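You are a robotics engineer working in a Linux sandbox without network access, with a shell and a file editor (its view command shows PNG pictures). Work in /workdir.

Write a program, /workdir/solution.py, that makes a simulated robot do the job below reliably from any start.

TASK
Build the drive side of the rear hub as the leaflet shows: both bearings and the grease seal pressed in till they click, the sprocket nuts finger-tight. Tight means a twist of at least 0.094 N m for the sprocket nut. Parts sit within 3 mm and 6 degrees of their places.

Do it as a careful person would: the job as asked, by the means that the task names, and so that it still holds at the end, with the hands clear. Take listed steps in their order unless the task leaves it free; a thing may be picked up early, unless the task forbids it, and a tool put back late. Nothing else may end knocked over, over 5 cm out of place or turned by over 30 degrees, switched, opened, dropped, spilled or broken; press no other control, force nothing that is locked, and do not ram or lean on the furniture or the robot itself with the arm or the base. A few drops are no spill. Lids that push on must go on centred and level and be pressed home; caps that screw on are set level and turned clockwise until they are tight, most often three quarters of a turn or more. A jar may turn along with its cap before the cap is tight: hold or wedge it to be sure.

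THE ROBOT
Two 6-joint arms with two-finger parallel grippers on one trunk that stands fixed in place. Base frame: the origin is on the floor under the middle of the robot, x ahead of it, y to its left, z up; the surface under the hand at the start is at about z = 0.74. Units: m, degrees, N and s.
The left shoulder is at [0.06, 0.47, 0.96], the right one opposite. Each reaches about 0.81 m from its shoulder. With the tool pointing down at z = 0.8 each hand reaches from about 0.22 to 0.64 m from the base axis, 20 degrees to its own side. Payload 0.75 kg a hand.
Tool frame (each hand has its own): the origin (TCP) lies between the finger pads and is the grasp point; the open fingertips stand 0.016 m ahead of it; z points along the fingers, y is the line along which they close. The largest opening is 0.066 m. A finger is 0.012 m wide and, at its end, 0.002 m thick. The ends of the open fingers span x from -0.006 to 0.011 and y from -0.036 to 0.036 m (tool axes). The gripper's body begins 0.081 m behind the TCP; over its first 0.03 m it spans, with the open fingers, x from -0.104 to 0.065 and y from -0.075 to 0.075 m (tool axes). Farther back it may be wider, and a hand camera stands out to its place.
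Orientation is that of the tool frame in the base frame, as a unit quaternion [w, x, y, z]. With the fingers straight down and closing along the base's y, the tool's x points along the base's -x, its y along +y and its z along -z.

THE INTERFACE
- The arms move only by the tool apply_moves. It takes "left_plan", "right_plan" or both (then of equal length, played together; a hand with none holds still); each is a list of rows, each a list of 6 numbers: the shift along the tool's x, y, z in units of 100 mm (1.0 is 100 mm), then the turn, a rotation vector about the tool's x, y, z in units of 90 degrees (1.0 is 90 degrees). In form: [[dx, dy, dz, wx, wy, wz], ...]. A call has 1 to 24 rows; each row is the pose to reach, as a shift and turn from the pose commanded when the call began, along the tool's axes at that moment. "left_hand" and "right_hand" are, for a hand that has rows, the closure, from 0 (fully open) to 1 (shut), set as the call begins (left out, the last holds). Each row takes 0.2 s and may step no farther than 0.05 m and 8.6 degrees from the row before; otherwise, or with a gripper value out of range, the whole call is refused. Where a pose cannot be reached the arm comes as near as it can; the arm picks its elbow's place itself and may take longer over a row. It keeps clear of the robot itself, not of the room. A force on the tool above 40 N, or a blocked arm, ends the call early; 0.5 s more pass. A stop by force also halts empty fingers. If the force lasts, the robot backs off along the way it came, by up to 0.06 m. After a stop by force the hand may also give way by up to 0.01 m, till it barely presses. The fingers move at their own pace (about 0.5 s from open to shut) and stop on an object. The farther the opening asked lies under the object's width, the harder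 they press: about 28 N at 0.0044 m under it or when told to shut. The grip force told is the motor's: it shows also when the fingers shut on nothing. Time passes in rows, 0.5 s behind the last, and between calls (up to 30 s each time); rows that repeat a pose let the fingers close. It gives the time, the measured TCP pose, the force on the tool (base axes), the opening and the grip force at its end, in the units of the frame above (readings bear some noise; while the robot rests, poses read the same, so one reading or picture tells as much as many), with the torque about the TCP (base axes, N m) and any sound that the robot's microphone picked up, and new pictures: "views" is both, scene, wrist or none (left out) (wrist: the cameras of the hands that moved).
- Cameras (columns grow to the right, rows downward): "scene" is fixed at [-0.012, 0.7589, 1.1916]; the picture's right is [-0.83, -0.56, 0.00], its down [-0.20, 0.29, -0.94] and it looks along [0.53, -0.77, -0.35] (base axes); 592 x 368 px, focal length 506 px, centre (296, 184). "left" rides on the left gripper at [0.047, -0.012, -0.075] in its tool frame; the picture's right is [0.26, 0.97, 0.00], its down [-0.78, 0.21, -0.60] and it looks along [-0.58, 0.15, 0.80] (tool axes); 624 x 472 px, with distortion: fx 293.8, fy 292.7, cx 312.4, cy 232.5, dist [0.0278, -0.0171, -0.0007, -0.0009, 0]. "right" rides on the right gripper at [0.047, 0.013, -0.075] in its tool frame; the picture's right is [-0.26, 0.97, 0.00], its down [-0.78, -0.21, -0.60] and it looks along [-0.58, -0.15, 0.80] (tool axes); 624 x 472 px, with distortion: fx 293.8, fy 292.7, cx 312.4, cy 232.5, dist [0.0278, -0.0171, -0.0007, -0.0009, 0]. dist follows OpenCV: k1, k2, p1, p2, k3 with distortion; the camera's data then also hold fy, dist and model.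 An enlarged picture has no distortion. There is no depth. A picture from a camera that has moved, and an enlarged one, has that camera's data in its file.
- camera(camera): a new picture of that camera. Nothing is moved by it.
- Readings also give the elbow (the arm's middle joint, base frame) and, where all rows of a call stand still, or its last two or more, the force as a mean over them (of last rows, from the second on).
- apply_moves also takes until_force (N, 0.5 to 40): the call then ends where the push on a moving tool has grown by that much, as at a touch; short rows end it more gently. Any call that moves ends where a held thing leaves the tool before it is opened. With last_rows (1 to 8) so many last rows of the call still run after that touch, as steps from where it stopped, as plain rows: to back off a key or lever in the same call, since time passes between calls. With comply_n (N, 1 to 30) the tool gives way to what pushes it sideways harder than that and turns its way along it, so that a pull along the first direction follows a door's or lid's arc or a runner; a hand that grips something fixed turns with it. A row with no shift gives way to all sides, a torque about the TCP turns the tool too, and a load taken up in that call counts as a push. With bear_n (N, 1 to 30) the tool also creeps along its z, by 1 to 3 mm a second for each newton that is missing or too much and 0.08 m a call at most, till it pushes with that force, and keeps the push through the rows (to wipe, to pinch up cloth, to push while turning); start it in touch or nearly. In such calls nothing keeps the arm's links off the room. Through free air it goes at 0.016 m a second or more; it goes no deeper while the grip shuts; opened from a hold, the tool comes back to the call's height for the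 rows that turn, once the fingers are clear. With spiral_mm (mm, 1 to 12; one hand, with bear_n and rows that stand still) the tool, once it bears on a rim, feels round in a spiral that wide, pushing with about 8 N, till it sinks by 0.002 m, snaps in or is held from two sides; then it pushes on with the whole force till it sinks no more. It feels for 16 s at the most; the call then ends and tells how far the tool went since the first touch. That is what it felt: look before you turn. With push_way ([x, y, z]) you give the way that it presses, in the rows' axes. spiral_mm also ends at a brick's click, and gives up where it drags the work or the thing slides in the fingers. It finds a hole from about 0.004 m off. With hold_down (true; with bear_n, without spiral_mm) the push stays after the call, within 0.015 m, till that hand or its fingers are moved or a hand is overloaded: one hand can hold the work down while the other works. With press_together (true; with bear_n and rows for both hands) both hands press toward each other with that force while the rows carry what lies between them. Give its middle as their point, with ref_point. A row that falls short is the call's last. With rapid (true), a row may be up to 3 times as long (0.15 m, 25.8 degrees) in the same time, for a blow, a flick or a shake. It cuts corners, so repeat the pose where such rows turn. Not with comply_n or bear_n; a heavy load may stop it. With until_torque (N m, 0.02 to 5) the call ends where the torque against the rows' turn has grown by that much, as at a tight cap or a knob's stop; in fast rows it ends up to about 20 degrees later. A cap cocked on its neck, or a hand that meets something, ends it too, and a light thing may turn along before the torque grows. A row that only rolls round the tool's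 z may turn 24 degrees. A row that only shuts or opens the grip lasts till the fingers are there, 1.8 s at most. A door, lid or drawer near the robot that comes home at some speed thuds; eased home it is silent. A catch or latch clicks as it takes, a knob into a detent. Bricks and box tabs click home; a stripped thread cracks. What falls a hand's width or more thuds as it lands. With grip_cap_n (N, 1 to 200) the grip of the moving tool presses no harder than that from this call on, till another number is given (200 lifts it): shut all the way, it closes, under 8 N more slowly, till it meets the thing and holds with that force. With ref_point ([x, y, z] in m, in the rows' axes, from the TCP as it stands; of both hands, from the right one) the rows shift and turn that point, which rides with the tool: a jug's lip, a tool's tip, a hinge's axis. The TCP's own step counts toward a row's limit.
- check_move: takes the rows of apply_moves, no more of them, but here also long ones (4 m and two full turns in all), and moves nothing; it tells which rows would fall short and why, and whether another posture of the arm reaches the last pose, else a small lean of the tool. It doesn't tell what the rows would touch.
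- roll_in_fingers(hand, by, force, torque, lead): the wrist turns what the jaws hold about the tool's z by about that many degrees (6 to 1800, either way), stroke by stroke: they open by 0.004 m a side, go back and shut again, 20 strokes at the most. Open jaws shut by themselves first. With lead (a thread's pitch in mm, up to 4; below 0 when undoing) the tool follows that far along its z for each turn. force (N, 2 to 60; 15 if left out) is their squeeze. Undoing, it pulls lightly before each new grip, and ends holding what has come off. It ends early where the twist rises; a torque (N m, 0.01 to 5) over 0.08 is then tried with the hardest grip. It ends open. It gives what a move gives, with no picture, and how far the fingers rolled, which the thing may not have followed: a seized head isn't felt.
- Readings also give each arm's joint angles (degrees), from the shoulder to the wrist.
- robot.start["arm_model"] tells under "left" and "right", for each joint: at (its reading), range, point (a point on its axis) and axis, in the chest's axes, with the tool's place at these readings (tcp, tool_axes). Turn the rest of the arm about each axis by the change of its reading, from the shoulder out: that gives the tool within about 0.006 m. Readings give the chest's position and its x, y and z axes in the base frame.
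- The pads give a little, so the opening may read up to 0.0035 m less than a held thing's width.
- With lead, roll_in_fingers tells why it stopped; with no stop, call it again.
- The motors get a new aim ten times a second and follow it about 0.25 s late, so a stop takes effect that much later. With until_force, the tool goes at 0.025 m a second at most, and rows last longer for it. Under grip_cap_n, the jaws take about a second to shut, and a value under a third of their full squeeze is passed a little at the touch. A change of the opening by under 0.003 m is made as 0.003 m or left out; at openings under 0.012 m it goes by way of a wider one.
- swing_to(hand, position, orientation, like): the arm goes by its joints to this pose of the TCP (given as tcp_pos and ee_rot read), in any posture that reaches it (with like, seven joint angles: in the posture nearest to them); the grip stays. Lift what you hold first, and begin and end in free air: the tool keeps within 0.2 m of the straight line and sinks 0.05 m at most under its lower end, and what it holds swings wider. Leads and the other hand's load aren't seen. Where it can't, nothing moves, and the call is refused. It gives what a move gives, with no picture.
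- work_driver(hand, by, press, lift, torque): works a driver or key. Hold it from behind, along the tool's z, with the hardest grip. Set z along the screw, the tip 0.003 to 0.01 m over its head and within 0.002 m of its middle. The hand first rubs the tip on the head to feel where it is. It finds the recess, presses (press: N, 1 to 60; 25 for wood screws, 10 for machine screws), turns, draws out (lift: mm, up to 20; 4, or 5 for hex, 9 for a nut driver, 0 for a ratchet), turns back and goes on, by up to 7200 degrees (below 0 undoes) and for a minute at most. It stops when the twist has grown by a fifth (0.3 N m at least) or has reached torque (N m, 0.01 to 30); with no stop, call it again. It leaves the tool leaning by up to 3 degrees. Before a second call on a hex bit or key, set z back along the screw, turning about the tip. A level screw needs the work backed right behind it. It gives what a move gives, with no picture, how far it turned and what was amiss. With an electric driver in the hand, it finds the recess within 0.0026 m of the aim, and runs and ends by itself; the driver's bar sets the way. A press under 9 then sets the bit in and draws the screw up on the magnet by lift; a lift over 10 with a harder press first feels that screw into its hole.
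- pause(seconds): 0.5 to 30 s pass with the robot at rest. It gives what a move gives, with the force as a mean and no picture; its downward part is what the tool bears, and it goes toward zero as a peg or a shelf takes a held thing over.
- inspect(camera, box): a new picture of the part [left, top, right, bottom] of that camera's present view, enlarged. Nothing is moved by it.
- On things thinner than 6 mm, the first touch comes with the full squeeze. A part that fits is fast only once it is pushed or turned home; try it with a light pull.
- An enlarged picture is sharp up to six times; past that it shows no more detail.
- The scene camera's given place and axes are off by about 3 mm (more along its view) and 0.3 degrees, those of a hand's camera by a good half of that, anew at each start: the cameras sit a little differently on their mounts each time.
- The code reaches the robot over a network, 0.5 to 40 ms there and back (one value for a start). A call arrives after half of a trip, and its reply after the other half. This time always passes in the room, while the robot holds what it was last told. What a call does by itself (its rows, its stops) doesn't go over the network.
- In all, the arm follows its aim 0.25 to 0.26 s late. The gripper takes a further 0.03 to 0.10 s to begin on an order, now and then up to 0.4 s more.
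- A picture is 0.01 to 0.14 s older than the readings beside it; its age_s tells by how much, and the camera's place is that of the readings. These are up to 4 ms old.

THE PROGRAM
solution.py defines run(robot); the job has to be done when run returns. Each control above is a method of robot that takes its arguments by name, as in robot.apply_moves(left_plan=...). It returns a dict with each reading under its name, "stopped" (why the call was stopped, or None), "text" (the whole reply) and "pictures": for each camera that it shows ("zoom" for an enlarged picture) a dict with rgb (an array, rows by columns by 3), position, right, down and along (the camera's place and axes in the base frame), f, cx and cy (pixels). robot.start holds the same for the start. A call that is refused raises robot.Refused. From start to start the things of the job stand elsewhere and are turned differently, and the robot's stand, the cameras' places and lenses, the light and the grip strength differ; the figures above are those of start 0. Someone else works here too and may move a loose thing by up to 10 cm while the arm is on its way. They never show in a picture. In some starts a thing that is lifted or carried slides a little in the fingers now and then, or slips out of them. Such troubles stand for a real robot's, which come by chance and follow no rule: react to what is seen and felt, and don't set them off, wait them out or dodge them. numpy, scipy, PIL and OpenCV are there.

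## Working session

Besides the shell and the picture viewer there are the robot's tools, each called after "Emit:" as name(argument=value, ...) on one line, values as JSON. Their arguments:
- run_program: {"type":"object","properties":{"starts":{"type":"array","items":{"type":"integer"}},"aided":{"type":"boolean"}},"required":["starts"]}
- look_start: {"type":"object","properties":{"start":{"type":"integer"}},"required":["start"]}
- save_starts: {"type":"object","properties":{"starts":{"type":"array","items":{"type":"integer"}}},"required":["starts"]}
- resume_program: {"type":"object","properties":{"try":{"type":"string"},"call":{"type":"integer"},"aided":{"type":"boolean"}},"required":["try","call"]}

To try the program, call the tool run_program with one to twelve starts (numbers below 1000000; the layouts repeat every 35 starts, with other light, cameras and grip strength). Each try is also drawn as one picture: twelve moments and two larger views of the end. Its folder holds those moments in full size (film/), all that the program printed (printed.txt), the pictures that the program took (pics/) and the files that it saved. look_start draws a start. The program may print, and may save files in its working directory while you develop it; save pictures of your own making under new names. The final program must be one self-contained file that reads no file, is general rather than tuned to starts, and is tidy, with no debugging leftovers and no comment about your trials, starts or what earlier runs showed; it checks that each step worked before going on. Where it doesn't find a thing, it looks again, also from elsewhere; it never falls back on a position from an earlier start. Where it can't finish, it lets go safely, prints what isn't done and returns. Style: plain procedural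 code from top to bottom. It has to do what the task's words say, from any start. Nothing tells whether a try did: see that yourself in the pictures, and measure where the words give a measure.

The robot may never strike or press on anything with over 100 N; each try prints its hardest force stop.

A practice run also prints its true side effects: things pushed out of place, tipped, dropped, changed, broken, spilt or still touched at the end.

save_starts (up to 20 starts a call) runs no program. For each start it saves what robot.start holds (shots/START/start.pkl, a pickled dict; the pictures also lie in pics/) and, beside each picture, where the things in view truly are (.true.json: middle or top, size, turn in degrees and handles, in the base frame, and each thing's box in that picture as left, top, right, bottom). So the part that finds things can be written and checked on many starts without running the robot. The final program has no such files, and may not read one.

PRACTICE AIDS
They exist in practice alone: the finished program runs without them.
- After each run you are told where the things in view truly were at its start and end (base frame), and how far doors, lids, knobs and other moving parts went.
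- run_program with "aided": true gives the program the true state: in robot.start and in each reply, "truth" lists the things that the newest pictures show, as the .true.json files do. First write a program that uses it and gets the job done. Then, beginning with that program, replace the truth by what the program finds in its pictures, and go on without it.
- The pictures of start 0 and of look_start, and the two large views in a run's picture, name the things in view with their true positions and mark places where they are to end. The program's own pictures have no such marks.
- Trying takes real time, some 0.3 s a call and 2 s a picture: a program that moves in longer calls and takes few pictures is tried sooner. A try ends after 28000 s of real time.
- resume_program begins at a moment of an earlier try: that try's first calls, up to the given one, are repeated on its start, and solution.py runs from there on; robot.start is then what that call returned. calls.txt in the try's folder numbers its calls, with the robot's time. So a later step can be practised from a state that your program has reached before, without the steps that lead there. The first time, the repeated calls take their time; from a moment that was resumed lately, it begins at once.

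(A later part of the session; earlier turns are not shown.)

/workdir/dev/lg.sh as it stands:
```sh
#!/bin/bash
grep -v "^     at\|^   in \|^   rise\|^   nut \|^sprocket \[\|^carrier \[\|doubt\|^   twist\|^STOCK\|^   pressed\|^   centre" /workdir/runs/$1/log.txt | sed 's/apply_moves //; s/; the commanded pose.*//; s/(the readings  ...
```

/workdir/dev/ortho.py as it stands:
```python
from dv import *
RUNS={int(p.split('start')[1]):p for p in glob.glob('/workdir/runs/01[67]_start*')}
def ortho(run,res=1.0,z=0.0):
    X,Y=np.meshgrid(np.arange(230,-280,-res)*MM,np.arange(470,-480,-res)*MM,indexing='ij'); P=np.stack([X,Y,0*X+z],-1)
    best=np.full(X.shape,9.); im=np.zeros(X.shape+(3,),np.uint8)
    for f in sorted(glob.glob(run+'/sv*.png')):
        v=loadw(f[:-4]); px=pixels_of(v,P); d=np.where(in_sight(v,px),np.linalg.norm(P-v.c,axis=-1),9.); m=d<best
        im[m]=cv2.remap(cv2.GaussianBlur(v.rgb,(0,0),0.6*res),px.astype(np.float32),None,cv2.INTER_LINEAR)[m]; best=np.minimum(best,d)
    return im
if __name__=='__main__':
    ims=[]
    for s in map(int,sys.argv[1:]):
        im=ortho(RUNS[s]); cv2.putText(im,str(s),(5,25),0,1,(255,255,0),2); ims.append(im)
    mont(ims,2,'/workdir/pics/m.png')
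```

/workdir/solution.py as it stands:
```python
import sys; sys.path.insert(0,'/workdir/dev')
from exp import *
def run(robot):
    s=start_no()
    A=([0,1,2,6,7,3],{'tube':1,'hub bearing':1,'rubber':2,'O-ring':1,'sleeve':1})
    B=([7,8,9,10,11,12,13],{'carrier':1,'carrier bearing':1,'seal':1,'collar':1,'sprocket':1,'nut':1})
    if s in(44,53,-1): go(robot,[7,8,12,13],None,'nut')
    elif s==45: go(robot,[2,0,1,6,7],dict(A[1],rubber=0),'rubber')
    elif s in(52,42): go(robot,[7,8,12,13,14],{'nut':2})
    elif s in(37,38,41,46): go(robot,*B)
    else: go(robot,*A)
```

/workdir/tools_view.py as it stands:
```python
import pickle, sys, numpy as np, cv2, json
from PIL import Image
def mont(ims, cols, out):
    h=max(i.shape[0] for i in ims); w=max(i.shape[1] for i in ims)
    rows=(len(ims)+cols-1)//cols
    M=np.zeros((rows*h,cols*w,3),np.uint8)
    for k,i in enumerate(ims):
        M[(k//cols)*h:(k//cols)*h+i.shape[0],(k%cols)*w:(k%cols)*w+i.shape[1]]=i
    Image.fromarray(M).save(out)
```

```bash
cd /workdir/dev; for s in 37 38 41 46; do echo "--- $s"; ./lg.sh 069_start$s 140 | head -48; done
```

```text
--- 37
== sleeve left [-141 240 0] t 0 -> [0 0 86] t 0 cost 0.2 0.2
 seen sleeve 0.93 215 [0 0.1 -11.9 0.3 0.1 0 ]
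DONE sleeve call 156
== carrier right [60 -225 0] t 0 -> [0 0 69] t 0 cost 4.3 7.9
 !! 165 (right hand): LEFT
 PICK FAILED 0.0 True
 refound ['carrier [61.7, -223.4, 20.2] t0 0.96'] call 173
== carrier right [62 -223 0] t 0 -> [-26 -156 0] t 0 cost 0.4 0.3
 DROP carrier 191 32/44 at [-4 -177 93] truth [([4.0, -145.0, 20.0], 0, 162.0)]
 refound ['carrier [4.2, -145.6, 20.2] t0 0.96'] call 199
== carrier right [4 -146 0] t 0 -> [-26 -156 0] t 0 cost 0.4 0.4
 refound ['carrier [-24.0, -155.8, 20.1] t0 0.96'] call 220
== carrier left [-24 -156 0] t 0 -> [0 0 69] t 0 cost 5.4 1.8
 !! 233 (left hand): FORCE 40 N 
 !! 236 (left hand): FORCE 40 N 
 !! 238 (left hand): FORCE 40 N 
 !! 240 (left hand): FORCE 40 N 
 SET DOWN FAILED 53.4
 refound ['carrier [-26.7, -156.5, 20.2] t0 0.84', 'sprocket [-106.9, -270.9, 12.9] t0 0.88'] call 258
== carrier right [-27 -157 0] t 0 -> [-146 -136 0] t 0 cost 0.2 0.2
 refound ['carrier [-144.1, -137.3, 20.3] t0 0.95', 'sprocket [-107.6, -270.5, 12.8] t0 0.92'] call 286
== carrier left [-144 -137 0] t 0 -> [0 0 69] t 0 cost 0.2 0.2
 seen carrier 0.91 955 [0.7 -0.5 1 -0.2 0 -0 ]
DONE carrier call 321
== carrier bearing right [14 -341 0] t 0 -> [1 -0 89] t 0 cost 2.4 5.1
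 !! 337 heard: thud
 DROP carrier bearing 340 28/41 at [5 -93 174] truth [([509.0, -1265.0, -3.0], 180, -19.0)]
 seen carrier bearing 0.53 446 [-0.2 0.2 17.4 9.9 -0.3 0 ]
 seen carrier bearing 0.52 246 [-5.4 -4.9 -1.4 -14.7 17.4 0.1]
 refound ['carrier bearing [215.7, 22.9, 11.1] t91 0.67'] call 455
 NOT HOME
== free carrier bearing [216 23 11] None None
 refound ['carrier bearing [308.3, -63.5, 11.3] t94 0.64'] call 458
== free carrier bearing [308 -64 11] None None
 refound ['carrier bearing [312.1, -79.5, 11.0] t91 0.79'] call 463
== free carrier bearing [312 -80 11] None None
 refound ['carrier bearing [312.5, -76.7, 11.0] t90 0.79'] call 466
== free carrier bearing [312 -77 11] None None
 refound ['carrier bearing [312.5, -78.2, 11.0] t90 0.79'] call 471
== free carrier bearing [312 -78 11] None None
 refound ['carrier bearing [312.8, -77.7, 11.0] t90 0.78'] call 474
== free carrier bearing [313 -78 11] None None
 refound ['carrier bearing [312.5, -78.5, 11.0] t90 0.79'] call 477
== free carrier bearing [312 -79 11] None None
 refound ['carrier bearing [308.3, -72.9, 11.0] t90 0.79'] call 481
== free carrier bearing [308 -73 11] None None
 refound ['carrier bearing [312.9, -79.4, 11.0] t90 0.78'] call 485
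== free carrier bearing [313 -79 11] None None
--- 38
== sleeve left [-194 121 -2] t 36 -> [0 0 86] t 0 cost 0.5 0.4
 seen sleeve 0.97 159 [0.1 -0 -10.6 -0.4 -0.7 -0 ]
DONE sleeve call 143
== nut right [-106 -107 0] t 0 -> [-22 -222 0] t 0 cost 0.2 0.2
 DROP nut 158 20/38 at [-59 -171 45] truth [([-187.0, -77.0, 5.0], 0, -16.0), ([-57.0, -168.0, 12.0], 0, 149.0), ([-130.0, 83.0, 5.0], 0, 14
 refound ['nut [-58.0, -167.3, 5.0] t0 0.89'] call 165
== nut right [-188 -77 0] t 0 -> [-22 -222 0] t 0 cost 0.2 0.2
 refound ['nut [-21.4, -220.3, 5.0] t0 0.88'] call 190
== carrier right [48 -165 0] t 0 -> [-146 -136 0] t 0 cost 1.2 0.6
 DROP carrier 205 14/44 at [-35 -136 129] truth [([-13.0, -166.0, 21.0], 2, 174.0)]
 refound ['carrier [-13.2, -166.0, 21.5] t2 0.93'] call 213
== carrier right [-14 -166 2] t 2 -> [-146 -136 0] t 0 cost 0.2 0.2
 refound ['carrier [-145.6, -133.6, 20.2] t0 0.92'] call 244
== carrier left [-146 -134 0] t 0 -> [0 0 69] t 0 cost 0.2 0.2
 seen carrier 0.94 941 [0.6 -0.3 0.7 0.2 -0.1 -0.5]
DONE carrier call 282
== carrier bearing right [132 -310 -4] t 16 -> [1 -0 89] t 0 cost 0.5 4.3
 !! 295 heard: thud
 DROP carrier bearing 298 34/46 at [51 -71 189] truth [([80.0, -95.0, 12.0], 21, 58.0)]
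 seen carrier bearing 0.47 439 [1.4 -1.3 16.1 2.3 -8 0.1]
 seen carrier bearing 0.45 251 [-5.4 -5.3 -0.6 -15.8 17.8 0.1]
 refound [] call 405
 NOT HOME
FAILED carrier bearing call 492
== seal left [-58 -184 0] t 1 -> [1 -0 101] t 0 cost 3.3 2.8
 !! 511 heard: thud
 DROP seal 514 8/12 at [-9 -81 180] truth [([-18.0, -115.0, 4.0], 180, 171.0)]
 seen seal 0.74 101 [-0 0.8 1.1 1.5 1.2 0 ]
 seen seal 0.65 349 [1.3 -0.1 5.5 9.6 -0.2 0 ]
 seen seal 0.62 336 [0.5 0.6 4.9 -0.4 10 -0 ]
 seen seal 0.71 359 [-0.6 0.2 3.4 3.1 9.4 0.1]
 seen seal 0.58 359 [-1.3 0.2 8.3 -5 7.5 -0.1]
 seen seal 0.59 336 [-0.4 -0.9 4.6 8.1 6.4 0 ]
 seen seal 0.61 345 [-0.6 -1 6.3 4.2 8.6 -0.1]
 seen seal 0.6 336 [-0.2 -0.7 6.1 8.8 4.4 0.1]
 NOT HOME
== seal left [0 -1 107] t 10 -> [1 -0 101] t 0 cost 0.5 1.3
 PICK FAILED 48.2 False
 refound ['seal [-15.9, -115.1, 3.9] t0 0.82'] call 670
== seal right [-16 -115 0] t 0 -> [1 -0 101] t 0 cost 1.9 4.6
 SET DOWN FAILED 39.2
 refound ['seal [-155.8, -97.3, 4.0] t0 0.83'] call 727
== seal left [-156 -97 0] t 0 -> [1 -0 101] t 0 cost 0.2 1.2
 SET DOWN FAILED 39.2
 refound ['seal [-161.5, -102.2, 4.0] t0 0.79'] call 827
== seal left [-162 -102 0] t 0 -> [1 -0 101] t 0 cost 0.2 1.2
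 seen seal 0.82 297 [-0 -0.1 0.9 3 1.6 0 ]
 seen seal 0.77 336 [-0.5 -0.2 2 3 4.4 -0 ]
--- 41
== sleeve right [-188 20 0] t 0 -> [0 0 86] t 0 cost 0.3 0.3
 seen sleeve 0.83 198 [-0.4 -0 -8.9 0.2 2 -0 ]
DONE sleeve call 153
== carrier right [62 -168 0] t 0 -> [0 0 69] t 0 cost 0.3 0.3
 !! 165 heard: thud
 DROP carrier 168 10/11 at [-1 6 195] truth [([-1.0, 3.0, 90.0], 2, 90.0)]
 seen carrier 0.95 1032 [-0.8 2.5 2.6 -1.6 -0.4 0.1]
 seen carrier 0.9 904 [-0.8 2.2 2.3 -1.5 -0.4 1.1]
 seen carrier 0.88 916 [-0.7 2.2 2.3 -1.6 -0.4 1.1]
 seen carrier 0.9 889 [0.2 2.4 2.1 -1.6 -0 -1.9]
 seen carrier 0.68 901 [1.7 2.5 2.3 -1.5 0.9 0.8]
 seen carrier 0.78 753 [1.3 1.7 2.2 -1.3 0.5 2.9]
 seen carrier 0.76 745 [0.1 0.3 0.4 -0.4 -0.1 -0.8]
DONE carrier call 279
== carrier bearing right [34 -340 0] t 0 -> [0 0 89] t 0 cost 0.3 2.3
 !! 291 heard: thud
 DROP carrier bearing 294 12/16 at [41 -88 176] truth [([42.0, -144.0, 6.0], 180, 160.0)]
 seen carrier bearing 0.53 502 [-1.6 0.8 16.3 2.4 11.8 0.1]
 seen carrier bearing 0.72 505 [0.1 -1.2 20.3 -7.4 -1.3 -0 ]
 seen carrier bearing 0.55 456 [-0.4 0.2 16.9 7.3 6.9 0 ]
 seen carrier bearing 0.5 484 [0.3 -1.5 20.4 -17.2 -14.6 0.1]
 seen carrier bearing 0.73 504 [0.3 1.1 20.5 7.7 -0.8 0 ]
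 seen carrier bearing 0.49 457 [-1.3 1.3 16 1.2 12.1 0 ]
 seen carrier bearing 0.67 505 [1 0.5 21.1 3.8 -7.6 -0.1]
 seen carrier bearing 0.5 442 [-0.3 0.8 17.1 4.1 10.3 -0.1]
 seen carrier bearing 0.67 504 [0.5 1 21.6 6.2 -4.3 -0 ]
 seen carrier bearing 0.5 465 [0.6 -1.4 17.1 -9.1 2.3 0.1]
 seen carrier bearing 0.65 498 [0.6 1.2 20.4 6.4 -2.6 0.1]
 seen carrier bearing 0.52 475 [-0.4 1.6 18 6.9 10 -0.1]
 seen carrier bearing 0.68 502 [0.3 1.2 21.3 7.2 -2 0 ]
 seen carrier bearing 0.5 461 [-1 1.3 17.2 0.4 11.7 0 ]
 seen carrier bearing 0.66 506 [0.8 0.7 21 4.6 -8 -0.1]
 NOT HOME
== carrier bearing left [1 1 110] t 9 -> [0 0 89] t 0 cost 0.4 2.3
 PICK FAILED 66.0 False
 refound ['carrier bearing [42.0, -144.6, 6.1] t0 0.95'] call 458
== carrier bearing right [42 -145 0] t 0 -> [0 0 89] t 0 cost 0.3 2.3
 seen carrier bearing 0.98 376 [-0.2 0 1.8 0.3 0.3 -0 ]
 !! 517 heard: snap
 seen carrier bearing 0.98 428 [0.1 0.1 0.7 0.6 -0.6 0 ]
DONE carrier bearing call 522
== seal right [-161 -215 0] t 1 -> [0 1 101] t 0 cost 0.5 1.3
 !! 537 heard: thud
 DROP seal 541 8/38 at [-141 -165 149] truth [([-142.0, -160.0, 4.0], 0, -140.0)]
 seen seal 0.5 317 [-1.1 0 4.4 0.2 24 0 ]
 seen seal 0.47 277 [-1 0.4 1.2 0.6 24.8 0 ]
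 refound ['seal [-141.2, -159.1, 3.9] t0 0.99'] call 559
 NOT HOME
--- 46
== sleeve left [-135 111 0] t 0 -> [0 0 86] t 0 cost 0.2 0.2
 seen sleeve 0.98 214 [-0.1 0 -11.2 -0.1 0.5 -0 ]
DONE sleeve call 155
== carrier right [69 -192 0] t 0 -> [0 0 69] t 0 cost 1.0 1.3
 DROP carrier 173 10/12 at [11 -16 200] truth [([14.0, -31.0, 116.0], 37, -90.0)]
 seen carrier 0.19 984 [-2.1 -3.1 8.8 14.2 14.7 3.1]
 seen carrier 0.16 1000 [-0.5 -1.5 0.6 -2.8 -0.8 1.5]
 refound [] call 279
 NOT HOME
== carrier left [-49 -105 31] t 40 -> [0 0 69] t 0 cost 0.6 0.7
 seen carrier 0.91 874 [0.4 -0.4 0.6 0.1 -0 0.1]
DONE carrier call 382
== carrier bearing right [123 -305 -1] t 24 -> [0 -0 89] t 0 cost 0.2 3.1
 !! 396 heard: thud
 DROP carrier bearing 399 2/15 at [139 -303 110] truth [([126.0, -303.0, 4.0], 23, -143.0)]
 seen carrier bearing 0.51 451 [-0.1 0.7 17.6 10.8 -2.6 0.1]
 seen carrier bearing 0.5 447 [-1.4 1.1 15.7 11 0.2 -0 ]
 refound ['carrier bearing [126.1, -303.8, 4.0] t23 0.94'] call 421
 NOT HOME
== carrier bearing right [124 -304 -1] t 23 -> [0 -0 89] t 0 cost 0.2 3.2
 seen carrier bearing 0.97 355 [-0.3 -0 1.7 -0.2 0.1 0 ]
 !! 468 heard: snap
 seen carrier bearing 0.9 376 [0.1 -0.1 0.7 -0.5 -0.4 0 ]
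DONE carrier bearing call 473
== seal right [-47 -351 0] t 0 -> [0 -0 101] t 0 cost 1.0 2.9
 !! 489 heard: thud
 DROP seal 492 6/20 at [-28 -305 180] truth [([-29.0, -300.0, 13.0], 31, 96.0)]
 seen seal 0.54 368 [-0.8 0.7 8.2 15.6 16.1 -0 ]
 seen seal 0.53 369 [-0.6 -0.5 7.8 -7.3 7.6 0 ]
 refound [] call 601
 NOT HOME
FAILED seal call 684
== collar left [-140 42 0] t 0 -> [0 0 100] t 0 cost 0.2 0.4
 DROP collar 701 29/45 at [-49 9 183] truth [([-36.0, 186.0, 12.0], 90, -156.0)]
 seen collar 0.44 241 [0.3 2.3 20.2 9.6 4.6 0.1]
 seen collar 0.55 216 [0.1 0.2 24.4 0.1 0.1 0 ]
 refound ['collar [-35.7, 186.7, 12.0] t90 0.78'] call 852
 NOT HOME
== collar left [-32 178 12] t 90 -> [-171 -35 12] t 90 cost 1.0 1.3
 refound ['collar [-166.0, -24.1, 12.0] t90 0.79'] call 884
== collar left [-171 -33 12] t 90 -> [0 0 100] t 0 cost 1.8 1.9
 seen collar 0.94 194 [0.2 -0.2 1.2 -0.1 0 -0 ]
DONE collar call 916
== sprocket right [-107 -270 10] t 0 -> [0 -0 91] t 0 cost 0.9 4.1
 DROP sprocket 934 16/18 at [20 -54 177] truth [([-6.0, -11.0, 111.0], 0, -6.0)]
 seen sprocket 0.18 334 [-0.4 -4.9 4.4 12.9 15.5 -0.8]
 seen sprocket 0.19 406 [-1.7 -2.2 1.9 13.1 1.5 1.4]
 refound ['sprocket [-6.0, -11.0, 111.1] t0 0.92'] call 958
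```

```bash
cd /workdir/runs; for d in 06[2-9]_*; do [ -f $d/log.txt ] && awk -v d=$d '/^== /{k=$2" "$3; from=$0; sub(/^[^[]*/,"",from); sub(/\].*/,"]",from)} /left the tool/{l=$0; getline n; sub(/.*stopped in /,"",l); sub(/:.*/,"",l); print d,k,from,"|",l,"|",n}' $d/log.txt; done | cut -c1-190; cat ../dev/tp.py | head -70
```

```text
062_start0 screw right [-14.  14.] | row 15 (right hand) |    nut 0.91 [1.  3.6 4.7] 42
062_start0 screw right [-14.  14.] | row 15 (right hand) |   !! 1211 apply_moves stopped in row 14 (right hand): the held thing left the tool; the commanded pose is now the measured one
062_start0 screw right [-14.  14.] | row 15 (right hand) |    nut 0.92 [1.  2.7 3.7] 47
062_start0 screw right [-14.  14.] | row 14 (right hand) |   !! 1236 apply_moves stopped in row 14 (right hand): the held thing left the tool; the commanded pose is now the measured one
062_start0 screw right [-14.  14.] | row 14 (right hand) |   !! 1242 apply_moves stopped in row 14 (right hand): the held thing left the tool; the commanded pose is now the measured one
062_start0 screw right [-14.  14.] | row 14 (right hand) |   !! 1252 apply_moves stopped in row 14 (right hand): the held thing left the tool; the commanded pose is now the measured one
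062_start0 screw right [-14.  14.] | row 15 (right hand) |   !! 1258 apply_moves stopped in row 7 (right hand): the held thing left the tool; the commanded pose is now the measured one
062_start0 screw right [-14.  14.] | row 10 (right hand) |   !! 1279 apply_moves stopped in row 3 (right hand): the held thing left the tool; the commanded pose is now the measured one
062_start0 screw right [-14.  14.] | row 14 (right hand) |   !! 1309 apply_moves stopped in row 1 (right hand): the held thing left the tool; the commanded pose is now the measured one
062_start0 screw right [-14.  14.] | row 15 (right hand) |   !! 1316 apply_moves stopped in row 14 (right hand): the held thing left the tool; the commanded pose is now the measured one
062_start0 screw right [-14.  14.] | row 15 (right hand) |    nut 0.94 [ 0.4  4.2 -0.2] 57
062_start12 screw left [-14.  14.] | row 15 (left hand) |   !! 1166 apply_moves stopped in row 15 (left hand): the held thing left the tool; the commanded pose is now the measured one
062_start12 screw left [-14.  14.] | row 14 (left hand) |    nut 0.9 [ 0.9 -0.   6.2] 28
062_start12 screw left [-14.  14.] | row 4 (left hand) |   !! 1186 apply_moves stopped in row 15 (left hand): the held thing left the tool; the commanded pose is now the measured one
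062_start12 screw left [-14.  14.] | row 15 (left hand) |    nut 0.89 [0.2 2.2 6. ] 22
062_start12 screw left [-14.  14.] | row 4 (left hand) |    nut 0.86 [0.1 0.4 6. ] 54
062_start12 screw left [-14.  14.] | row 4 (left hand) |    nut 0.91 [0.7 0.6 5.8] 28
062_start12 screw left [-14.  14.] | row 14 (left hand) |    nut 0.87 [0.1 0.7 5.3] 40
062_start12 screw left [-14.  14.] | row 4 (left hand) |   !! 1293 apply_moves stopped in row 14 (left hand): the held thing left the tool; the commanded pose is now the measured one
062_start12 screw left [-14.  14.] | row 3 (left hand) |    nut 0.9 [0.8 1.7 4.6] 29
062_start12 screw left [-14.  14.] | row 5 (left hand) |   !! 1354 apply_moves stopped in row 15 (left hand): the held thing left the tool; the commanded pose is now the measured one
062_start12 screw left [-14.  14.] | row 14 (left hand) |    nut 0.92 [ 0.6 -0.1  4.2] 23
062_start12 screw left [-14.  14.] | row 5 (left hand) |   !! 1373 apply_moves stopped in row 15 (left hand): the held thing left the tool; the commanded pose is now the measured one
062_start12 screw left [-14.  14.] | row 15 (left hand) |    nut 0.83 [ 1.1 -0.7  4.1] 59
062_start12 screw left [-14.  14.] | row 6 (left hand) |   !! 1396 apply_moves stopped in row 15 (left hand): the held thing left the tool; the commanded pose is now the measured one
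062_start12 screw left [-14.  14.] | row 13 (left hand) |   !! 1421 apply_moves stopped in row 14 (left hand): the held thing left the tool; the commanded pose is now the measured one
062_start12 screw left [-14.  14.] | row 7 (left hand) |   !! 1435 apply_moves stopped in row 4 (left hand): the held thing left the tool; the commanded pose is now the measured one
062_start12 screw left [-14.  14.] | row 3 (left hand) |   !! 1447 apply_moves stopped in row 12 (left hand): the held thing left the tool; the commanded pose is now the measured one
062_start12 screw left [-14.  14.] | row 7 (left hand) |   !! 1461 apply_moves stopped in row 15 (left hand): the held thing left the tool; the commanded pose is now the measured one
062_start12 screw left [-14.  14.] | row 15 (left hand) |   !! 1471 apply_moves stopped in row 15 (left hand): the held thing left the tool; the commanded pose is now the measured one
062_start12 screw left [-14.  14.] | row 5 (left hand) |   !! 1483 apply_moves stopped in row 15 (left hand): the held thing left the tool; the commanded pose is now the measured one
062_start12 screw left [-14.  14.] | row 13 (left hand) |   !! 1490 apply_moves stopped in row 15 (left hand): the held thing left the tool; the commanded pose is now the measured one
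062_start12 screw left [-14.  14.] | row 4 (left hand) |   !! 1502 apply_moves stopped in row 14 (left hand): the held thing left the tool; the commanded pose is now the measured one
062_start12 screw left [-14.  14.] | row 15 (left hand) |    nut 0.91 [0.9 0.4 3. ] 41
062_start12 screw left [-14.  14.] | row 3 (left hand) |   !! 1519 apply_moves stopped in row 15 (left hand): the held thing left the tool; the commanded pose is now the measured one
062_start12 screw left [-14.  14.] | row 5 (left hand) |    nut 0.87 [ 1.4 -0.1  2.9] 30
062_start12 screw left [-14.  14.] | row 14 (left hand) |   !! 1554 apply_moves stopped in row 15 (left hand): the held thing left the tool; the commanded pose is now the measured one
062_start12 screw left [-14.  14.] | row 12 (left hand) |   !! 1565 apply_moves stopped in row 14 (left hand): the held thing left the tool; the commanded pose is now the measured one
062_start12 screw left [-14.  14.] | row 15 (left hand) |    nut 0.9 [ 1.7 -0.7  1.6] 16
062_start12 screw left [-14.  14.] | row 13 (left hand) |    nut 0.87 [ 2.3 -1.4  1.6] 31
062_start12 screw left [-14.  14.] | row 4 (left hand) |   !! 1600 apply_moves stopped in row 15 (left hand): the held thing left the tool; the commanded pose is now the measured one
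062_start12 screw left [-14.  14.] | row 14 (left hand) |    nut 0.88 [ 2.4 -1.6  1.3] 32
062_start12 screw left [-14.  14.] | row 15 (left hand) |   !! 1621 apply_moves stopped in row 15 (left hand): the held thing left the tool; the commanded pose is now the measured one
062_start12 screw left [-14.  14.] | row 14 (left hand) |    nut 0.85 [ 2.4 -1.7  0.4] 26
062_start12 screw right [-14.  14.] | row 13 (right hand) |    nut 0.9 [-0.3  5.1  0.5] 32
062_start13 sprocket left [  28. -304.    0.] | row 4 (left hand) |    seen sprocket 0.16 400 [-0.5  0.3 -0.5  2.4  1.  -0.3]
062_start13 sprocket left [  19. -297.    0.] | row 4 (left hand) |    seen sprocket 0.18 391 [ 0.1 -0.2  0.1 -1.6 -1.9  0.1]
062_start13 sprocket left [  -7. -265.    5.] | row 4 (left hand) |    PICK FAILED 0.0 True
062_start13 sprocket left [ -12. -269.    6.] | row 4 (left hand) |    PICK FAILED 0.0 True
062_start13 sprocket left [ -25. -239.    6.] | row 4 (left hand) |    PICK FAILED 0.0 True
062_start13 sprocket left [ -30. -242.    6.] | row 4 (left hand) |    PICK FAILED 0.0 True
062_start13 sprocket left [ -30. -245.    6.] | row 4 (left hand) |    PICK FAILED 0.0 True
062_start17 sprocket right [-107. -269.   10.] | row 4 (right hand) |    PICK FAILED 0.0 True
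062_start17 sprocket right [-106. -273.   10.] | row 4 (right hand) |    PICK FAILED 0.0 True
062_start17 sprocket right [-103. -272.   10.] | row 4 (right hand) |    PICK FAILED 0.0 True
062_start17 sprocket right [-101. -276.   10.] | row 4 (right hand) |    PICK FAILED 0.0 True
062_start17 sprocket right [-104. -279.   10.] | row 4 (right hand) |    PICK FAILED 0.0 True
062_start17 sprocket right [-104. -280.   10.] | row 3 (right hand) |    seen sprocket 0.24 383 [-0.7 -0.2  6.2  8.5 10.7  0.4]
062_start17 screw left [-14.  14.] | row 3 (left hand) |    nut 0.46 [-0.2 -3.7 -3.3] 55
062_start17 screw left [-14.  14.] | row 14 (left hand) |   !! 1457 apply_moves stopped in row 15 (left hand): the held thing left the tool; the commanded pose is now the measured one
062_start17 screw left [-14.  14.] | row 15 (left hand) |    nut 0.88 [ 0.1 -2.9  4.7] 37
062_start17 screw left [-14.  14.] | row 15 (left hand) |    nut 0.9 [ 0.8 -2.   3.5] 47
062_start17 screw left [-14.  14.] | row 5 (left hand) |   !! 1514 apply_moves stopped in row 14 (left hand): the held thing left the tool; the commanded pose is now the measured one
062_start17 screw left [-14.  14.] | row 14 (left hand) |    nut 0.97 [ 0.8 -1.3  2.9] 1
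062_start17 screw left [-14.  14.] | row 15 (left hand) |   !! 1532 apply_moves stopped in row 14 (left hand): the held thing left the tool; the commanded pose is now the measured one
062_start17 screw left [-14.  14.] | row 6 (left hand) |   !! 1542 apply_moves stopped in row 15 (left hand): the held thing left the tool; the commanded pose is now the measured one
062_start17 screw left [-14.  14.] | row 13 (left hand) |   !! 1550 apply_moves stopped in row 15 (left hand): the held thing left the tool; the commanded pose is now the measured one
062_start17 screw left [-14.  14.] | row 13 (left hand) |   !! 1560 apply_moves stopped in row 15 (left hand): the held thing left the tool; the commanded pose is now the measured one
062_start17 screw left [-14.  14.] | row 7 (left hand) |    nut 0.87 [ 1.2 -3.3  1.1] 33
062_start17 screw left [-14.  14.] | row 15 (left hand) |   !! 1577 apply_moves stopped in row 14 (left hand): the held thing left the tool; the commanded pose is now the measured one
062_start17 screw left [-14.  14.] | row 15 (left hand) |   !! 1585 apply_moves stopped in row 14 (left hand): the held thing left the tool; the commanded pose is now the measured one
062_start17 screw left [-14.  14.] | row 15 (left hand) |    nut 0.97 [ 1.5 -2.5 -0.3] 47
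062_start17 screw left [-14.  14.] | row 3 (left hand) |    twist 0.07 12
062_start17 screw left [-12. -12.] | row 6 (left hand) |   !! 1707 apply_moves stopped in row 3 (left hand): the held thing left the tool; the commanded pose is now the measured one
062_start17 screw left [-12. -12.] | row 4 (left hand) |   !! 1724 apply_moves stopped in row 2 (left hand): the force on the tool passed its limit at 40 N (the readings are from after the s
062_start2 carrier left [ -27. -157.    0.] | row 6 (left hand) |    seen carrier 0.48 831 [  5.6  -4.5  -1.2  -9.9 -10.6  -0.8]
062_start4 seal left [-164.  -74.    0.] | row 2 (left hand) |    seen seal 0.96 357 [ 0.6  3.9  5.2 15.3 -2.8  0.1]
062_start4 screw left [0. 0.] | row 4 (left hand) |    nut 0.34 [ 3.  -0.8 -2.3] 34
062_start5 carrier bearing [  80. -315.    0.] | row 5 (right hand) |      at ['follow', 'travel', 'set_down', 'move_part', 'fit_part'] right [0.6563, -0.2958, 0.9447] [8.3, 34.4, 0.0, 72.1,
062_start5 sprocket right [-107. -270.   10.] | row 4 (right hand) |    PICK FAILED 0.0 True
064_start13   | row 5 (right hand) | sprocket 75 15 38:1.3 42:1.1
065_start17   | row 3 (right hand) | sprocket right R0.65 w0.535 q [53.5, 52.3] mid 1.92 down -0.90 up 1.28 moved 1.80 fz -3 gap 0 True
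066_start0   | row 4 (right hand) | toe 1 tilt 45 False [-107.4, -270.3, 9.8]
067_start0   | row 4 (right hand) |    False [9.9, 52.9, 75.9, 29.2, 87.9, 24.0]
067_start0   | row 4 (right hand) |    False [16.3, 40.8, 89.4, 32.3, 45.0, 83.8]
067_start17   | row 3 (right hand) |    False [11.7, 50.9, 79.4, 63.3, 52.2, 63.9]
067_start17   | row 4 (right hand) |    False [21.8, 43.5, 83.5, 26.8, 37.2, 117.3]
067_start17   | row 3 (right hand) |     LOST force 24.7
068_start37 carrier bearing [  14. -341.    0.] | row 5 (right hand) |    seen carrier bearing 0.57 475 [ 1.1 -0.9 19.7  6.3 -7.5  0. ]
068_start40 sprocket right [-108. -270.   10.] | row 19 (right hand) |    seen sprocket 0.2 262 [  1.   -0.1   0.1  -8.4 -10.6  -1.3]
068_start44 seal right [  19. -325.    0.] | row 2 (right hand) |    seen seal 0.94 324 [-0.3 -0.4  2.6  0.2 -0.1  0. ]
068_start44 screw left [ 1. 50.] | row 8 (left hand) |    nut 0.87 [3.4 1.1 1.2] 35 -3.2
068_start44 nut left [  1.  47. 108.] | row 3 (left hand) |    seen nut 0.29 273 [ 0.2  0.3  5.9 -3.  -0.2 45. ]
068_start44 nut left [ -0. -53. 107.] | row 3 (left hand) |    seen nut 0.24 238 [ 0.1  0.4 -0.9 -1.8  0.2  0. ]
068_start44 nut left [  3. -48. 107.] | row 3 (left hand) |    seen nut 0.25 231 [ 0.5 -0.2  0.8 -0.5  6.6 44.9]
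068_start44 nut left [  2. -48. 107.] | row 4 (left hand) |    seen nut 0.2 232 [ 1.4 -1.5 -0.4 -2.1  2.4 -0.8]
068_start44 nut left [ -3. -49. 109.] | row 4 (left hand) |    seen nut 0.2 230 [ 1.  -0.2  0.3 -1.2  2.6 -0.8]
068_start44 nut left [ -1. -49. 109.] | row 3 (left hand) |    seen nut 0.19 233 [ 1.8 -1.2 -0.8 -0.   2.1 44.8]
068_start44 nut left [ -2. -49. 109.] | row 3 (left hand) |    seen nut 0.2 227 [ 1.7 -1.5  0.7  4.   0.3 15.6]
068_start44 nut left [ -1. -49. 109.] | row 3 (left hand) |    seen nut 0.2 226 [ 1.7 -1.2  1.3 -0.8  2.2 -2. ]
068_start44 nut left [ -2. -50. 109.] | row 3 (left hand) |    seen nut 0.18 236 [ 1.8 -1.3 -0.1 -0.4  2.   2.2]
068_start44 nut left [ -1. -49. 109.] | row 3 (left hand) |    seen nut 0.19 239 [ 1.6 -1.2  0.2  0.4  2.1  1. ]
068_start44 nut left [ -2. -50. 109.] | row 3 (left hand) |    seen nut 0.21 229 [ 1.7  0.1  0.6 -2.3  3.3 -0. ]
068_start52 sprocket right [-107. -270.   10.] | row 4 (right hand) |    PICK FAILED 0.0 True
068_start52 sprocket right [ -92. -269.   10.] | row 1 (right hand) |   !! 780 apply_moves stopped in row 1 (right hand): the held thing left the tool; the commanded pose is now the measured
068_start53 tube right [-164.   52.    0.] | row 4 (right hand) |    PICK FAILED 0.0 True
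068_start53 tube right [-162.   49.    0.] | row 5 (right hand) |    seen tube 0.74 165 [-4.4  0.3 38.7  1.4  9.5  0.1]
068_start53 hub bearing [ 99. 253.   0.] | row 4 (left hand) |    PICK FAILED 0.0 True
068_start53 nut right [ -2.  50. 109.] | row 3 (right hand) |    seen nut 0.15 220 [ 0.   2.1  0.1  0.4 -0.2 -0.4]
068_start54 carrier bearing [  91. -346.    0.] | row 4 (right hand) |    PICK FAILED 0.0 True
068_start54 screw right [ -2. -50.] | row 12 (right hand) |   !! 959 apply_moves stopped in row 11 (right hand): the held thing left the tool; the commanded pose is now the measured one
069_start37 carrier right [  60. -225.    0.] | row 4 (right hand) |    PICK FAILED 0.0 True
069_start37 collar left [132. 234.   3.] | row 5 (left hand) |      at ['follow', 'travel', 'set_down', 'move_part', 'fit_part'] left [0.6689, 0.3379, 0.8837] [14.1, 39.4, 0.0, 70.4, -9.2, 3
069_start37 sprocket left [-177. -139.    0.] | row 6 (left hand) |    seen sprocket 0.21 412 [-1.9  2.8  0.5  2.5  0.2  0.4]
069_start41 sprocket left [ -0.   0. 104.] | row 1 (left hand) |    in [ 5.2  0.9 11.9] [ 5.2  0.9 11.9] 3.2
069_start41 sprocket right [ -3. -22. 120.] | row 4 (right hand) |    PICK FAILED 0.0 True
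069_start41 sprocket right [ -7. -19. 114.] | row 2 (right hand) |    seen sprocket 0.96 467 [ 7.5  3.4 23.   2.9  2.   1.4]
069_start41 sprocket left [-13.  17. 115.] | row 4 (left hand) |    PICK FAILED 0.0 True
069_start42 sprocket right [-108. -270.   10.] | row 4 (right hand) |    PICK FAILED 0.0 True
069_start42 screw left [-50.   0.] | row 9 (left hand) |   !! 649 apply_moves stopped in row 2 (left hand): the force on the tool passed its limit at 46 N (the readings are from after the st
069_start42 screw left [-48.  12.] | row 8 (left hand) |   !! 687 apply_moves stopped in row 7 (left hand): the held thing left the tool; the commanded pose is now the measured one
069_start42 screw left [-48.  12.] | row 6 (left hand) |   !! 699 apply_moves stopped in row 5 (left hand): the held thing left the tool; the commanded pose is now the measured one
069_start52 screw left [19. 47.] | row 10 (left hand) |    nut 0.37 [7.4 0.3 7. ] 44 -16.0
069_start53 sprocket right [-107. -270.   10.] | row 12 (right hand) |      at ['follow', 'travel', 'set_down', 'move_part', 'fit_part'] right [0.4185, -0.1874, 0.9416] [31.0, 17.6, 0.0, 91.
from xl import *
from ortho import RUNS
import dv
def things_from_truth(T,H):
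    out=[]
    for t in T:
        k=NAMES[t['name']]; c=np.array(t['centre'])-H; tl=t['tilt']*DEG
        R=spin(1,tl*np.sign(c[0]) if t['tilt']<60 else tl)@spin(2,t['yaw']*DEG if KINDS[k].folds else 0)
        if k=='sprocket': R=np.eye(3)
        if k=='nut': R=R@spin(2,90*DEG)
        p=pose_of(c,R)@pose_of((0,0,-KINDS[k].height/2))
        if t['tilt']==0 and k not in('sprocket','O-ring'): p[2,3]=float(floor_under(p[:3,3]))
        out.append(SimpleNamespace(kind=k,pose=p,tilt=t['tilt'],placed=False))
    out.append(SimpleNamespace(kind='driver',pose=pose_of((-.14,.3,0)),tilt=0,placed=False))
    return out
STEPS=[('tube',27.5,40),('hub bearing',74,13),('rubber',61,14),('rubber',61,14),('rubber',61,14),('rubber',61,14),('O-ring',80,6),('sleeve',86,4),('carrier',68.8,2),('carrier bearing',88.5,20),('seal',100.5,8),('collar',100.5,8),('sprocket',90.4,17),('nut',106,0),('nut',106,0),('nut',106,0)]
def goals_for(kind,z):
    taken=[t.pose[:2,3] for t in cell.things if t.placed and t.kind==kind]
    if kind=='rubber': G=[pose_of(44*MM*heading(k*90*DEG)+UP*z*MM,spin(2,k*90*DEG)) for k in range(4)]
    elif kind=='nut': G=[pose_of(50*MM*heading(k*90*DEG)+UP*z*MM,spin(2,a*DEG)) for k in range(4) for a in (0,15,30,45)]
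    elif kind=='sprocket': G=[pose_of(UP*z*MM,spin(2,a*DEG)) for a in (0,90)]
    else: G=[pose_of(UP*z*MM)]
    return [g for g in G if all(np.linalg.norm(g[:2,3]-p)>.01 for p in taken)]
if __name__=='__main__':
  prepare_grips(); ONLY=os.environ.get('ONLY')
  for s in map(int,sys.argv[1:]):
    vars(cell).update(pickle.load(open(RUNS[s]+'/cal.cell','rb'))); T,H=pickle.load(open(RUNS[s]+'/truth.pkl','rb')); cell.things=things_from_truth(T,H)+[SimpleNamespace(kind='hub',pose=ORIGIN,placed=True)]; print('==',s,H[:2])
    for kind,z,drop in STEPS:
        th=[t for t in cell.things if t.kind==kind and not t.placed][0]; t0=time.time()
        if ONLY and kind not in ONLY.split(','): th.pose=goals_for(kind,z)[0]; th.placed=True; continue
        G=[site_of(th,g,drop*MM) for g in goals_for(kind,z)]; st=site_of(th,th.pose)
        mv,c=cheapest_way(th,st,G,[])
        if mv:
            side,g,a,b=mv[0]; K=KINDS[kind]; ta=a.cost[side,:,g].argmin(); tb=b.cost[side,:,g].argmin(); A=a.pose@K.turns[ta]@K.grips[g]; B=b.pose@K.turns[tb]@K.grips[g]
            print(f'{kind:16s} t{th.tilt:<3} {HANDS[side]:5s} cost {c-5:.1f} tilt {angle_between(A[:3,2],-UP)/DEG:.0f}/{angle_between(B[:3,2],-UP)/DEG:.0f} cam {B[2,0]:+.1f} rise {b.rise[side,tb,g]/MM:.0f} elbow {joints_for(cell.arms[side].true,A)[2]/DEG:.0f}/{joints_for(cell.arms[side].true,B)[2]/DEG:.0f} {time.time()-t0:.1f}s')
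            th.pose=b.pose
        else: print(f'{kind:16s} t{th.tilt:<3} NONE',np.round(th.pose[:3,3]/MM),[np.isfinite(x).sum() for x in st.cost],[sum(np.isfinite(g.cost[k]).sum() for g in G) for k in (0,1)],f'{time.time()-t0:.1f}s'); th.pose=G[0].pose
        th.placed=True
```

```bash
cd /workdir/dev; cat xl.py; cat dv.py | head -20; cat ../build.py; cat ../head.txt; cat smoke.py
```

```text
"""exploration helpers on top of src"""
from dv import *
import dv
NAMES={'distance tube':'tube','hub bearing':'hub bearing','cush rubber':'rubber','sealing ring':'O-ring','flanged sleeve':'sleeve','sprocket carrier':'carrier','carrier bearing':'carrier bearing','grease seal':'seal','axle collar':'collar','rear sprocket':'sprocket','sprocket nut':'nut','bearing driver':'driver'}
U6=np.r_[[MM]*3,[DEG]*3]
def save_view(view,name,**extra):
    Image.fromarray(view.rgb).save(name+'.png')
    pickle.dump(dict(pose=view.pose,focal=view.focal,centre=view.centre,lens=view.lens,tool=view.tool,gap=view.gap,hand=view.arm.hand,joints=view.joints,mount=view.arm.mount,told=view.arm.told_mount,**extra),open(name+'.pkl','wb'))
def report():
    for a in cell.arms:
        if a.sightings:
            M=np.array([step_between(ORIGIN,tool_of(a,j)@a.mount@s) for j,s,f in a.sightings])
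            print(a.hand,len(M),'res',np.round(M.std(0)/U6,2))
def hub_truth(truth):
    return np.r_[np.array([t for t in truth if t['name']=='sealing ring'][0]['centre'][:2])-[.07,.3],.749]
def save_cell(name):
    r=cell.robot; del cell.robot
    pickle.dump(vars(cell),open(name+'.cell','wb')); cell.robot=r
class Counting:
    def __init__(s,robot,n=0): s.r=robot; s.n=n; s.start=robot.start; s.Refused=robot.Refused; s.last=robot.start
    def snap(s,name):
        s.n+=1; Image.fromarray(np.asarray(s.r.camera(camera='scene')['pictures']['scene']['rgb'])).save(name+'.png')
    def __getattr__(s,k):
        f=getattr(s.r,k)
        def g(**a):
            s.n+=1; r=f(**a)
            if 'truth' in r or 'time_s' in r and 'truth' not in s.last: s.last=r
            extra=[l for l in r.get('text','').split('\n') if not any(l.startswith(p) for p in ('time_s','left_','right_','left joints','right joints','chest','picture','zoom','camera','stops so far'))and l.strip()]
            if (extra or r.get('stopped')) and k not in('inspect','camera'):
                print('  !!',s.n,k,r.get('stopped') or ' | '.join(extra)[:160])
                if r.get('stopped') and 'left the tool' not in r['stopped'] or any('thud' in l for l in extra):
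                    fr=sys._getframe(1); st=[]
                    while fr and len(st)<7: st.append(fr.f_code.co_name); fr=fr.f_back
                    h='left' if 'left_plan' in a else 'right'
                    print('     at',st[2:],h,r[h+'_tcp_pos'],r[h+'_joint angles'],r[h+'_wrist_force'],r[h+'_finger_gap'])
                    s.snap(f'stop{s.n}')
            return r
        return g
def restore(robot,path):
    vars(cell).update(pickle.load(open('/workdir/runs/'+path+'.cell','rb'))); cell.robot=robot
    if not hasattr(cell,'clicks'): cell.clicks=0
    if not hasattr(cell,'bumps'): cell.bumps=0
    if not hasattr(cell,'mishaps'): cell.mishaps=[]
    for a in cell.arms: a.read_mount=None
# ---- tracing of the src functions
LOG=SimpleNamespace(n=0,fits=True,t0=time.time(),draw=True)
def r1(v,u=MM): return np.round(np.asarray(v)/u,1).tolist()
def trace():
    look0,fit0,settle0,grip0=dv.look,dv.fit,dv.settle,dv.grip
    def fit(views,solids,pose,firm,*a,**k):
        f=fit0(views,solids,pose,firm,*a,**k); nm=[n for n,K in KINDS.items() if K.solids is solids]; nm=nm[0] if nm else 'hub'
        if LOG.fits and sys._getframe(1).f_code.co_name in LOG.callers:
            LOG.n+=1; d=step_between(pose,f.pose); v=views
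            (print if LOG.loud else LOG.quiet)(f'  f{LOG.n:03d} {sys._getframe(1).f_code.co_name} {nm} share {f.share:.2f} n{f.count} d {r1(d[:3])} {r1(d[3:],DEG)}')
            if LOG.draw:
                Image.fromarray(overlay(v,[(solids,f.pose,a[0] if a else ())],dot=1)).save(f'f{LOG.n:03d}.png'); save_view(v,f'v{LOG.n:03d}',kind=nm,guess=pose,found=f.pose)
        return f
    def settle(arm,goal,point=(0,0,.012),*a,**k):
        n=cell.robot.n; m0=miss_of(arm,goal,point); ok=settle0(arm,goal,point,*a,**k); m=miss_of(arm,goal,point)
        if LOG.settles: print(f'  settle {r1(m0[:3])} -> {r1(m[:3])} {r1(m[3:],DEG)} in {cell.robot.n-n}',ok)
        return ok
    def grip(arm,gap,*a,**k):
        r=grip0(arm,gap,*a,**k)
        if LOG.grips: print(f'  grip {gap/MM:.1f} -> {arm.gap/MM:.1f}')
        return r
    dv.fit,dv.settle,dv.grip=fit,settle,grip; globals().update(fit=fit,settle=settle,grip=grip)
LOG.callers={'see_resting','see_held','register','run','see_placed','<listcomp>','best_fit'}; LOG.settles=LOG.grips=True; LOG.loud=False; LOG.quiet=lambda s: open('fits.txt','a').write(s+'\n')
def truth_now(name,H):
    return [(r1(np.array(t['centre'])-H),t['tilt'],t['yaw']) for t in cell.robot.last['truth'] if NAMES.get(t['name'])==name]
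def checkpoint(name):
    cell.calls=cell.robot.n; save_cell(name); print('CHECKPOINT',name,cell.robot.n)
"""dev helpers: load the src modules into one namespace, draw overlays"""
import sys, glob, pickle, os, time, json
sys.path.insert(0,'/workdir'); sys.path.insert(0,'/workdir/dev')
from PIL import Image
from tools_view import mont
for _f in sorted(glob.glob('/workdir/src/*.py')):
    exec(compile(open(_f).read(),_f,'exec'),globals())
np.set_printoptions(precision=4, suppress=True, linewidth=200, legacy='1.25')
def loadv(path):
    d=pickle.load(open(path+'.pkl','rb')); p=dict(d['pic']); p['rgb']=np.array(Image.open(path+'.png').convert('RGB'))
    v=view_of(p); v.state=d['state']; v.truth=d.get('truth'); return v
def overlay(view,items,scale=1,crop=None,gamma=0.8,dot=2):
    im=(255*(view.rgb/255.)**gamma).astype(np.uint8)
    o=np.zeros(2)
    if crop is not None:
        x0,y0,x1,y1=[int(c) for c in crop]; im=cv2.getRectSubPix(im,(x1-x0,y1-y0),((x0+x1-1)/2,(y0+y1-1)/2)); o=np.array([x0,y0])
    im=cv2.resize(im,None,fx=scale,fy=scale,interpolation=cv2.INTER_CUBIC)
    cols=[(255,0,0),(0,255,0),(0,255,255),(255,0,255),(255,255,0)]
    for k,it in enumerate(items):
        pts,tan=outline(view,it[0],it[1],it[2] if len(it)>2 else (),most=3000)
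import glob,sys
head=open('head.txt').read()
body=''.join(l for f in sorted(glob.glob('src/*.py')) for l in open(f) if not l.rstrip().endswith('#D'))
open(sys.argv[1] if len(sys.argv)>1 else 'solution.py','w').write(head+body)
"""Builds the drive side of a rear hub with two soft arms and their hand cameras.

The hub is found first and serves to learn the errors of both arms. The loose parts are found by colour and outline.
Each is then measured where it lies, in the hand and at its seat, and is looked at again once it has been let go."""

"""runs solution.py against a dummy robot that never moves, to catch slips of the pen"""
import sys,pickle,os,importlib.util,glob
os.makedirs('/tmp/smoke',exist_ok=True); os.chdir('/tmp/smoke')
S=pickle.load(open(sorted(glob.glob('/workdir/shots/*/start.pkl'))[0],'rb'))
class Enough(BaseException): pass
class R:
    class Refused(Exception): pass
    start=S; n=0
    def __getattr__(s,k):
        def f(**a):
            s.n+=1
            if s.n>14: raise Enough
            r=dict(S); r['text']='time_s: 1'; r['stopped']='left force' if s.n==3 else None; r['pictures']=dict(S['pictures'],zoom=S['pictures']['left']); return r
        return f
sp=importlib.util.spec_from_file_location('s','/workdir/solution.py'); m=importlib.util.module_from_spec(sp); sp.loader.exec_module(m)
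try: m.run(R())
except Enough: print('smoke ok')
if os.path.exists('log.txt'): print(open('log.txt').read()[-800:])
```

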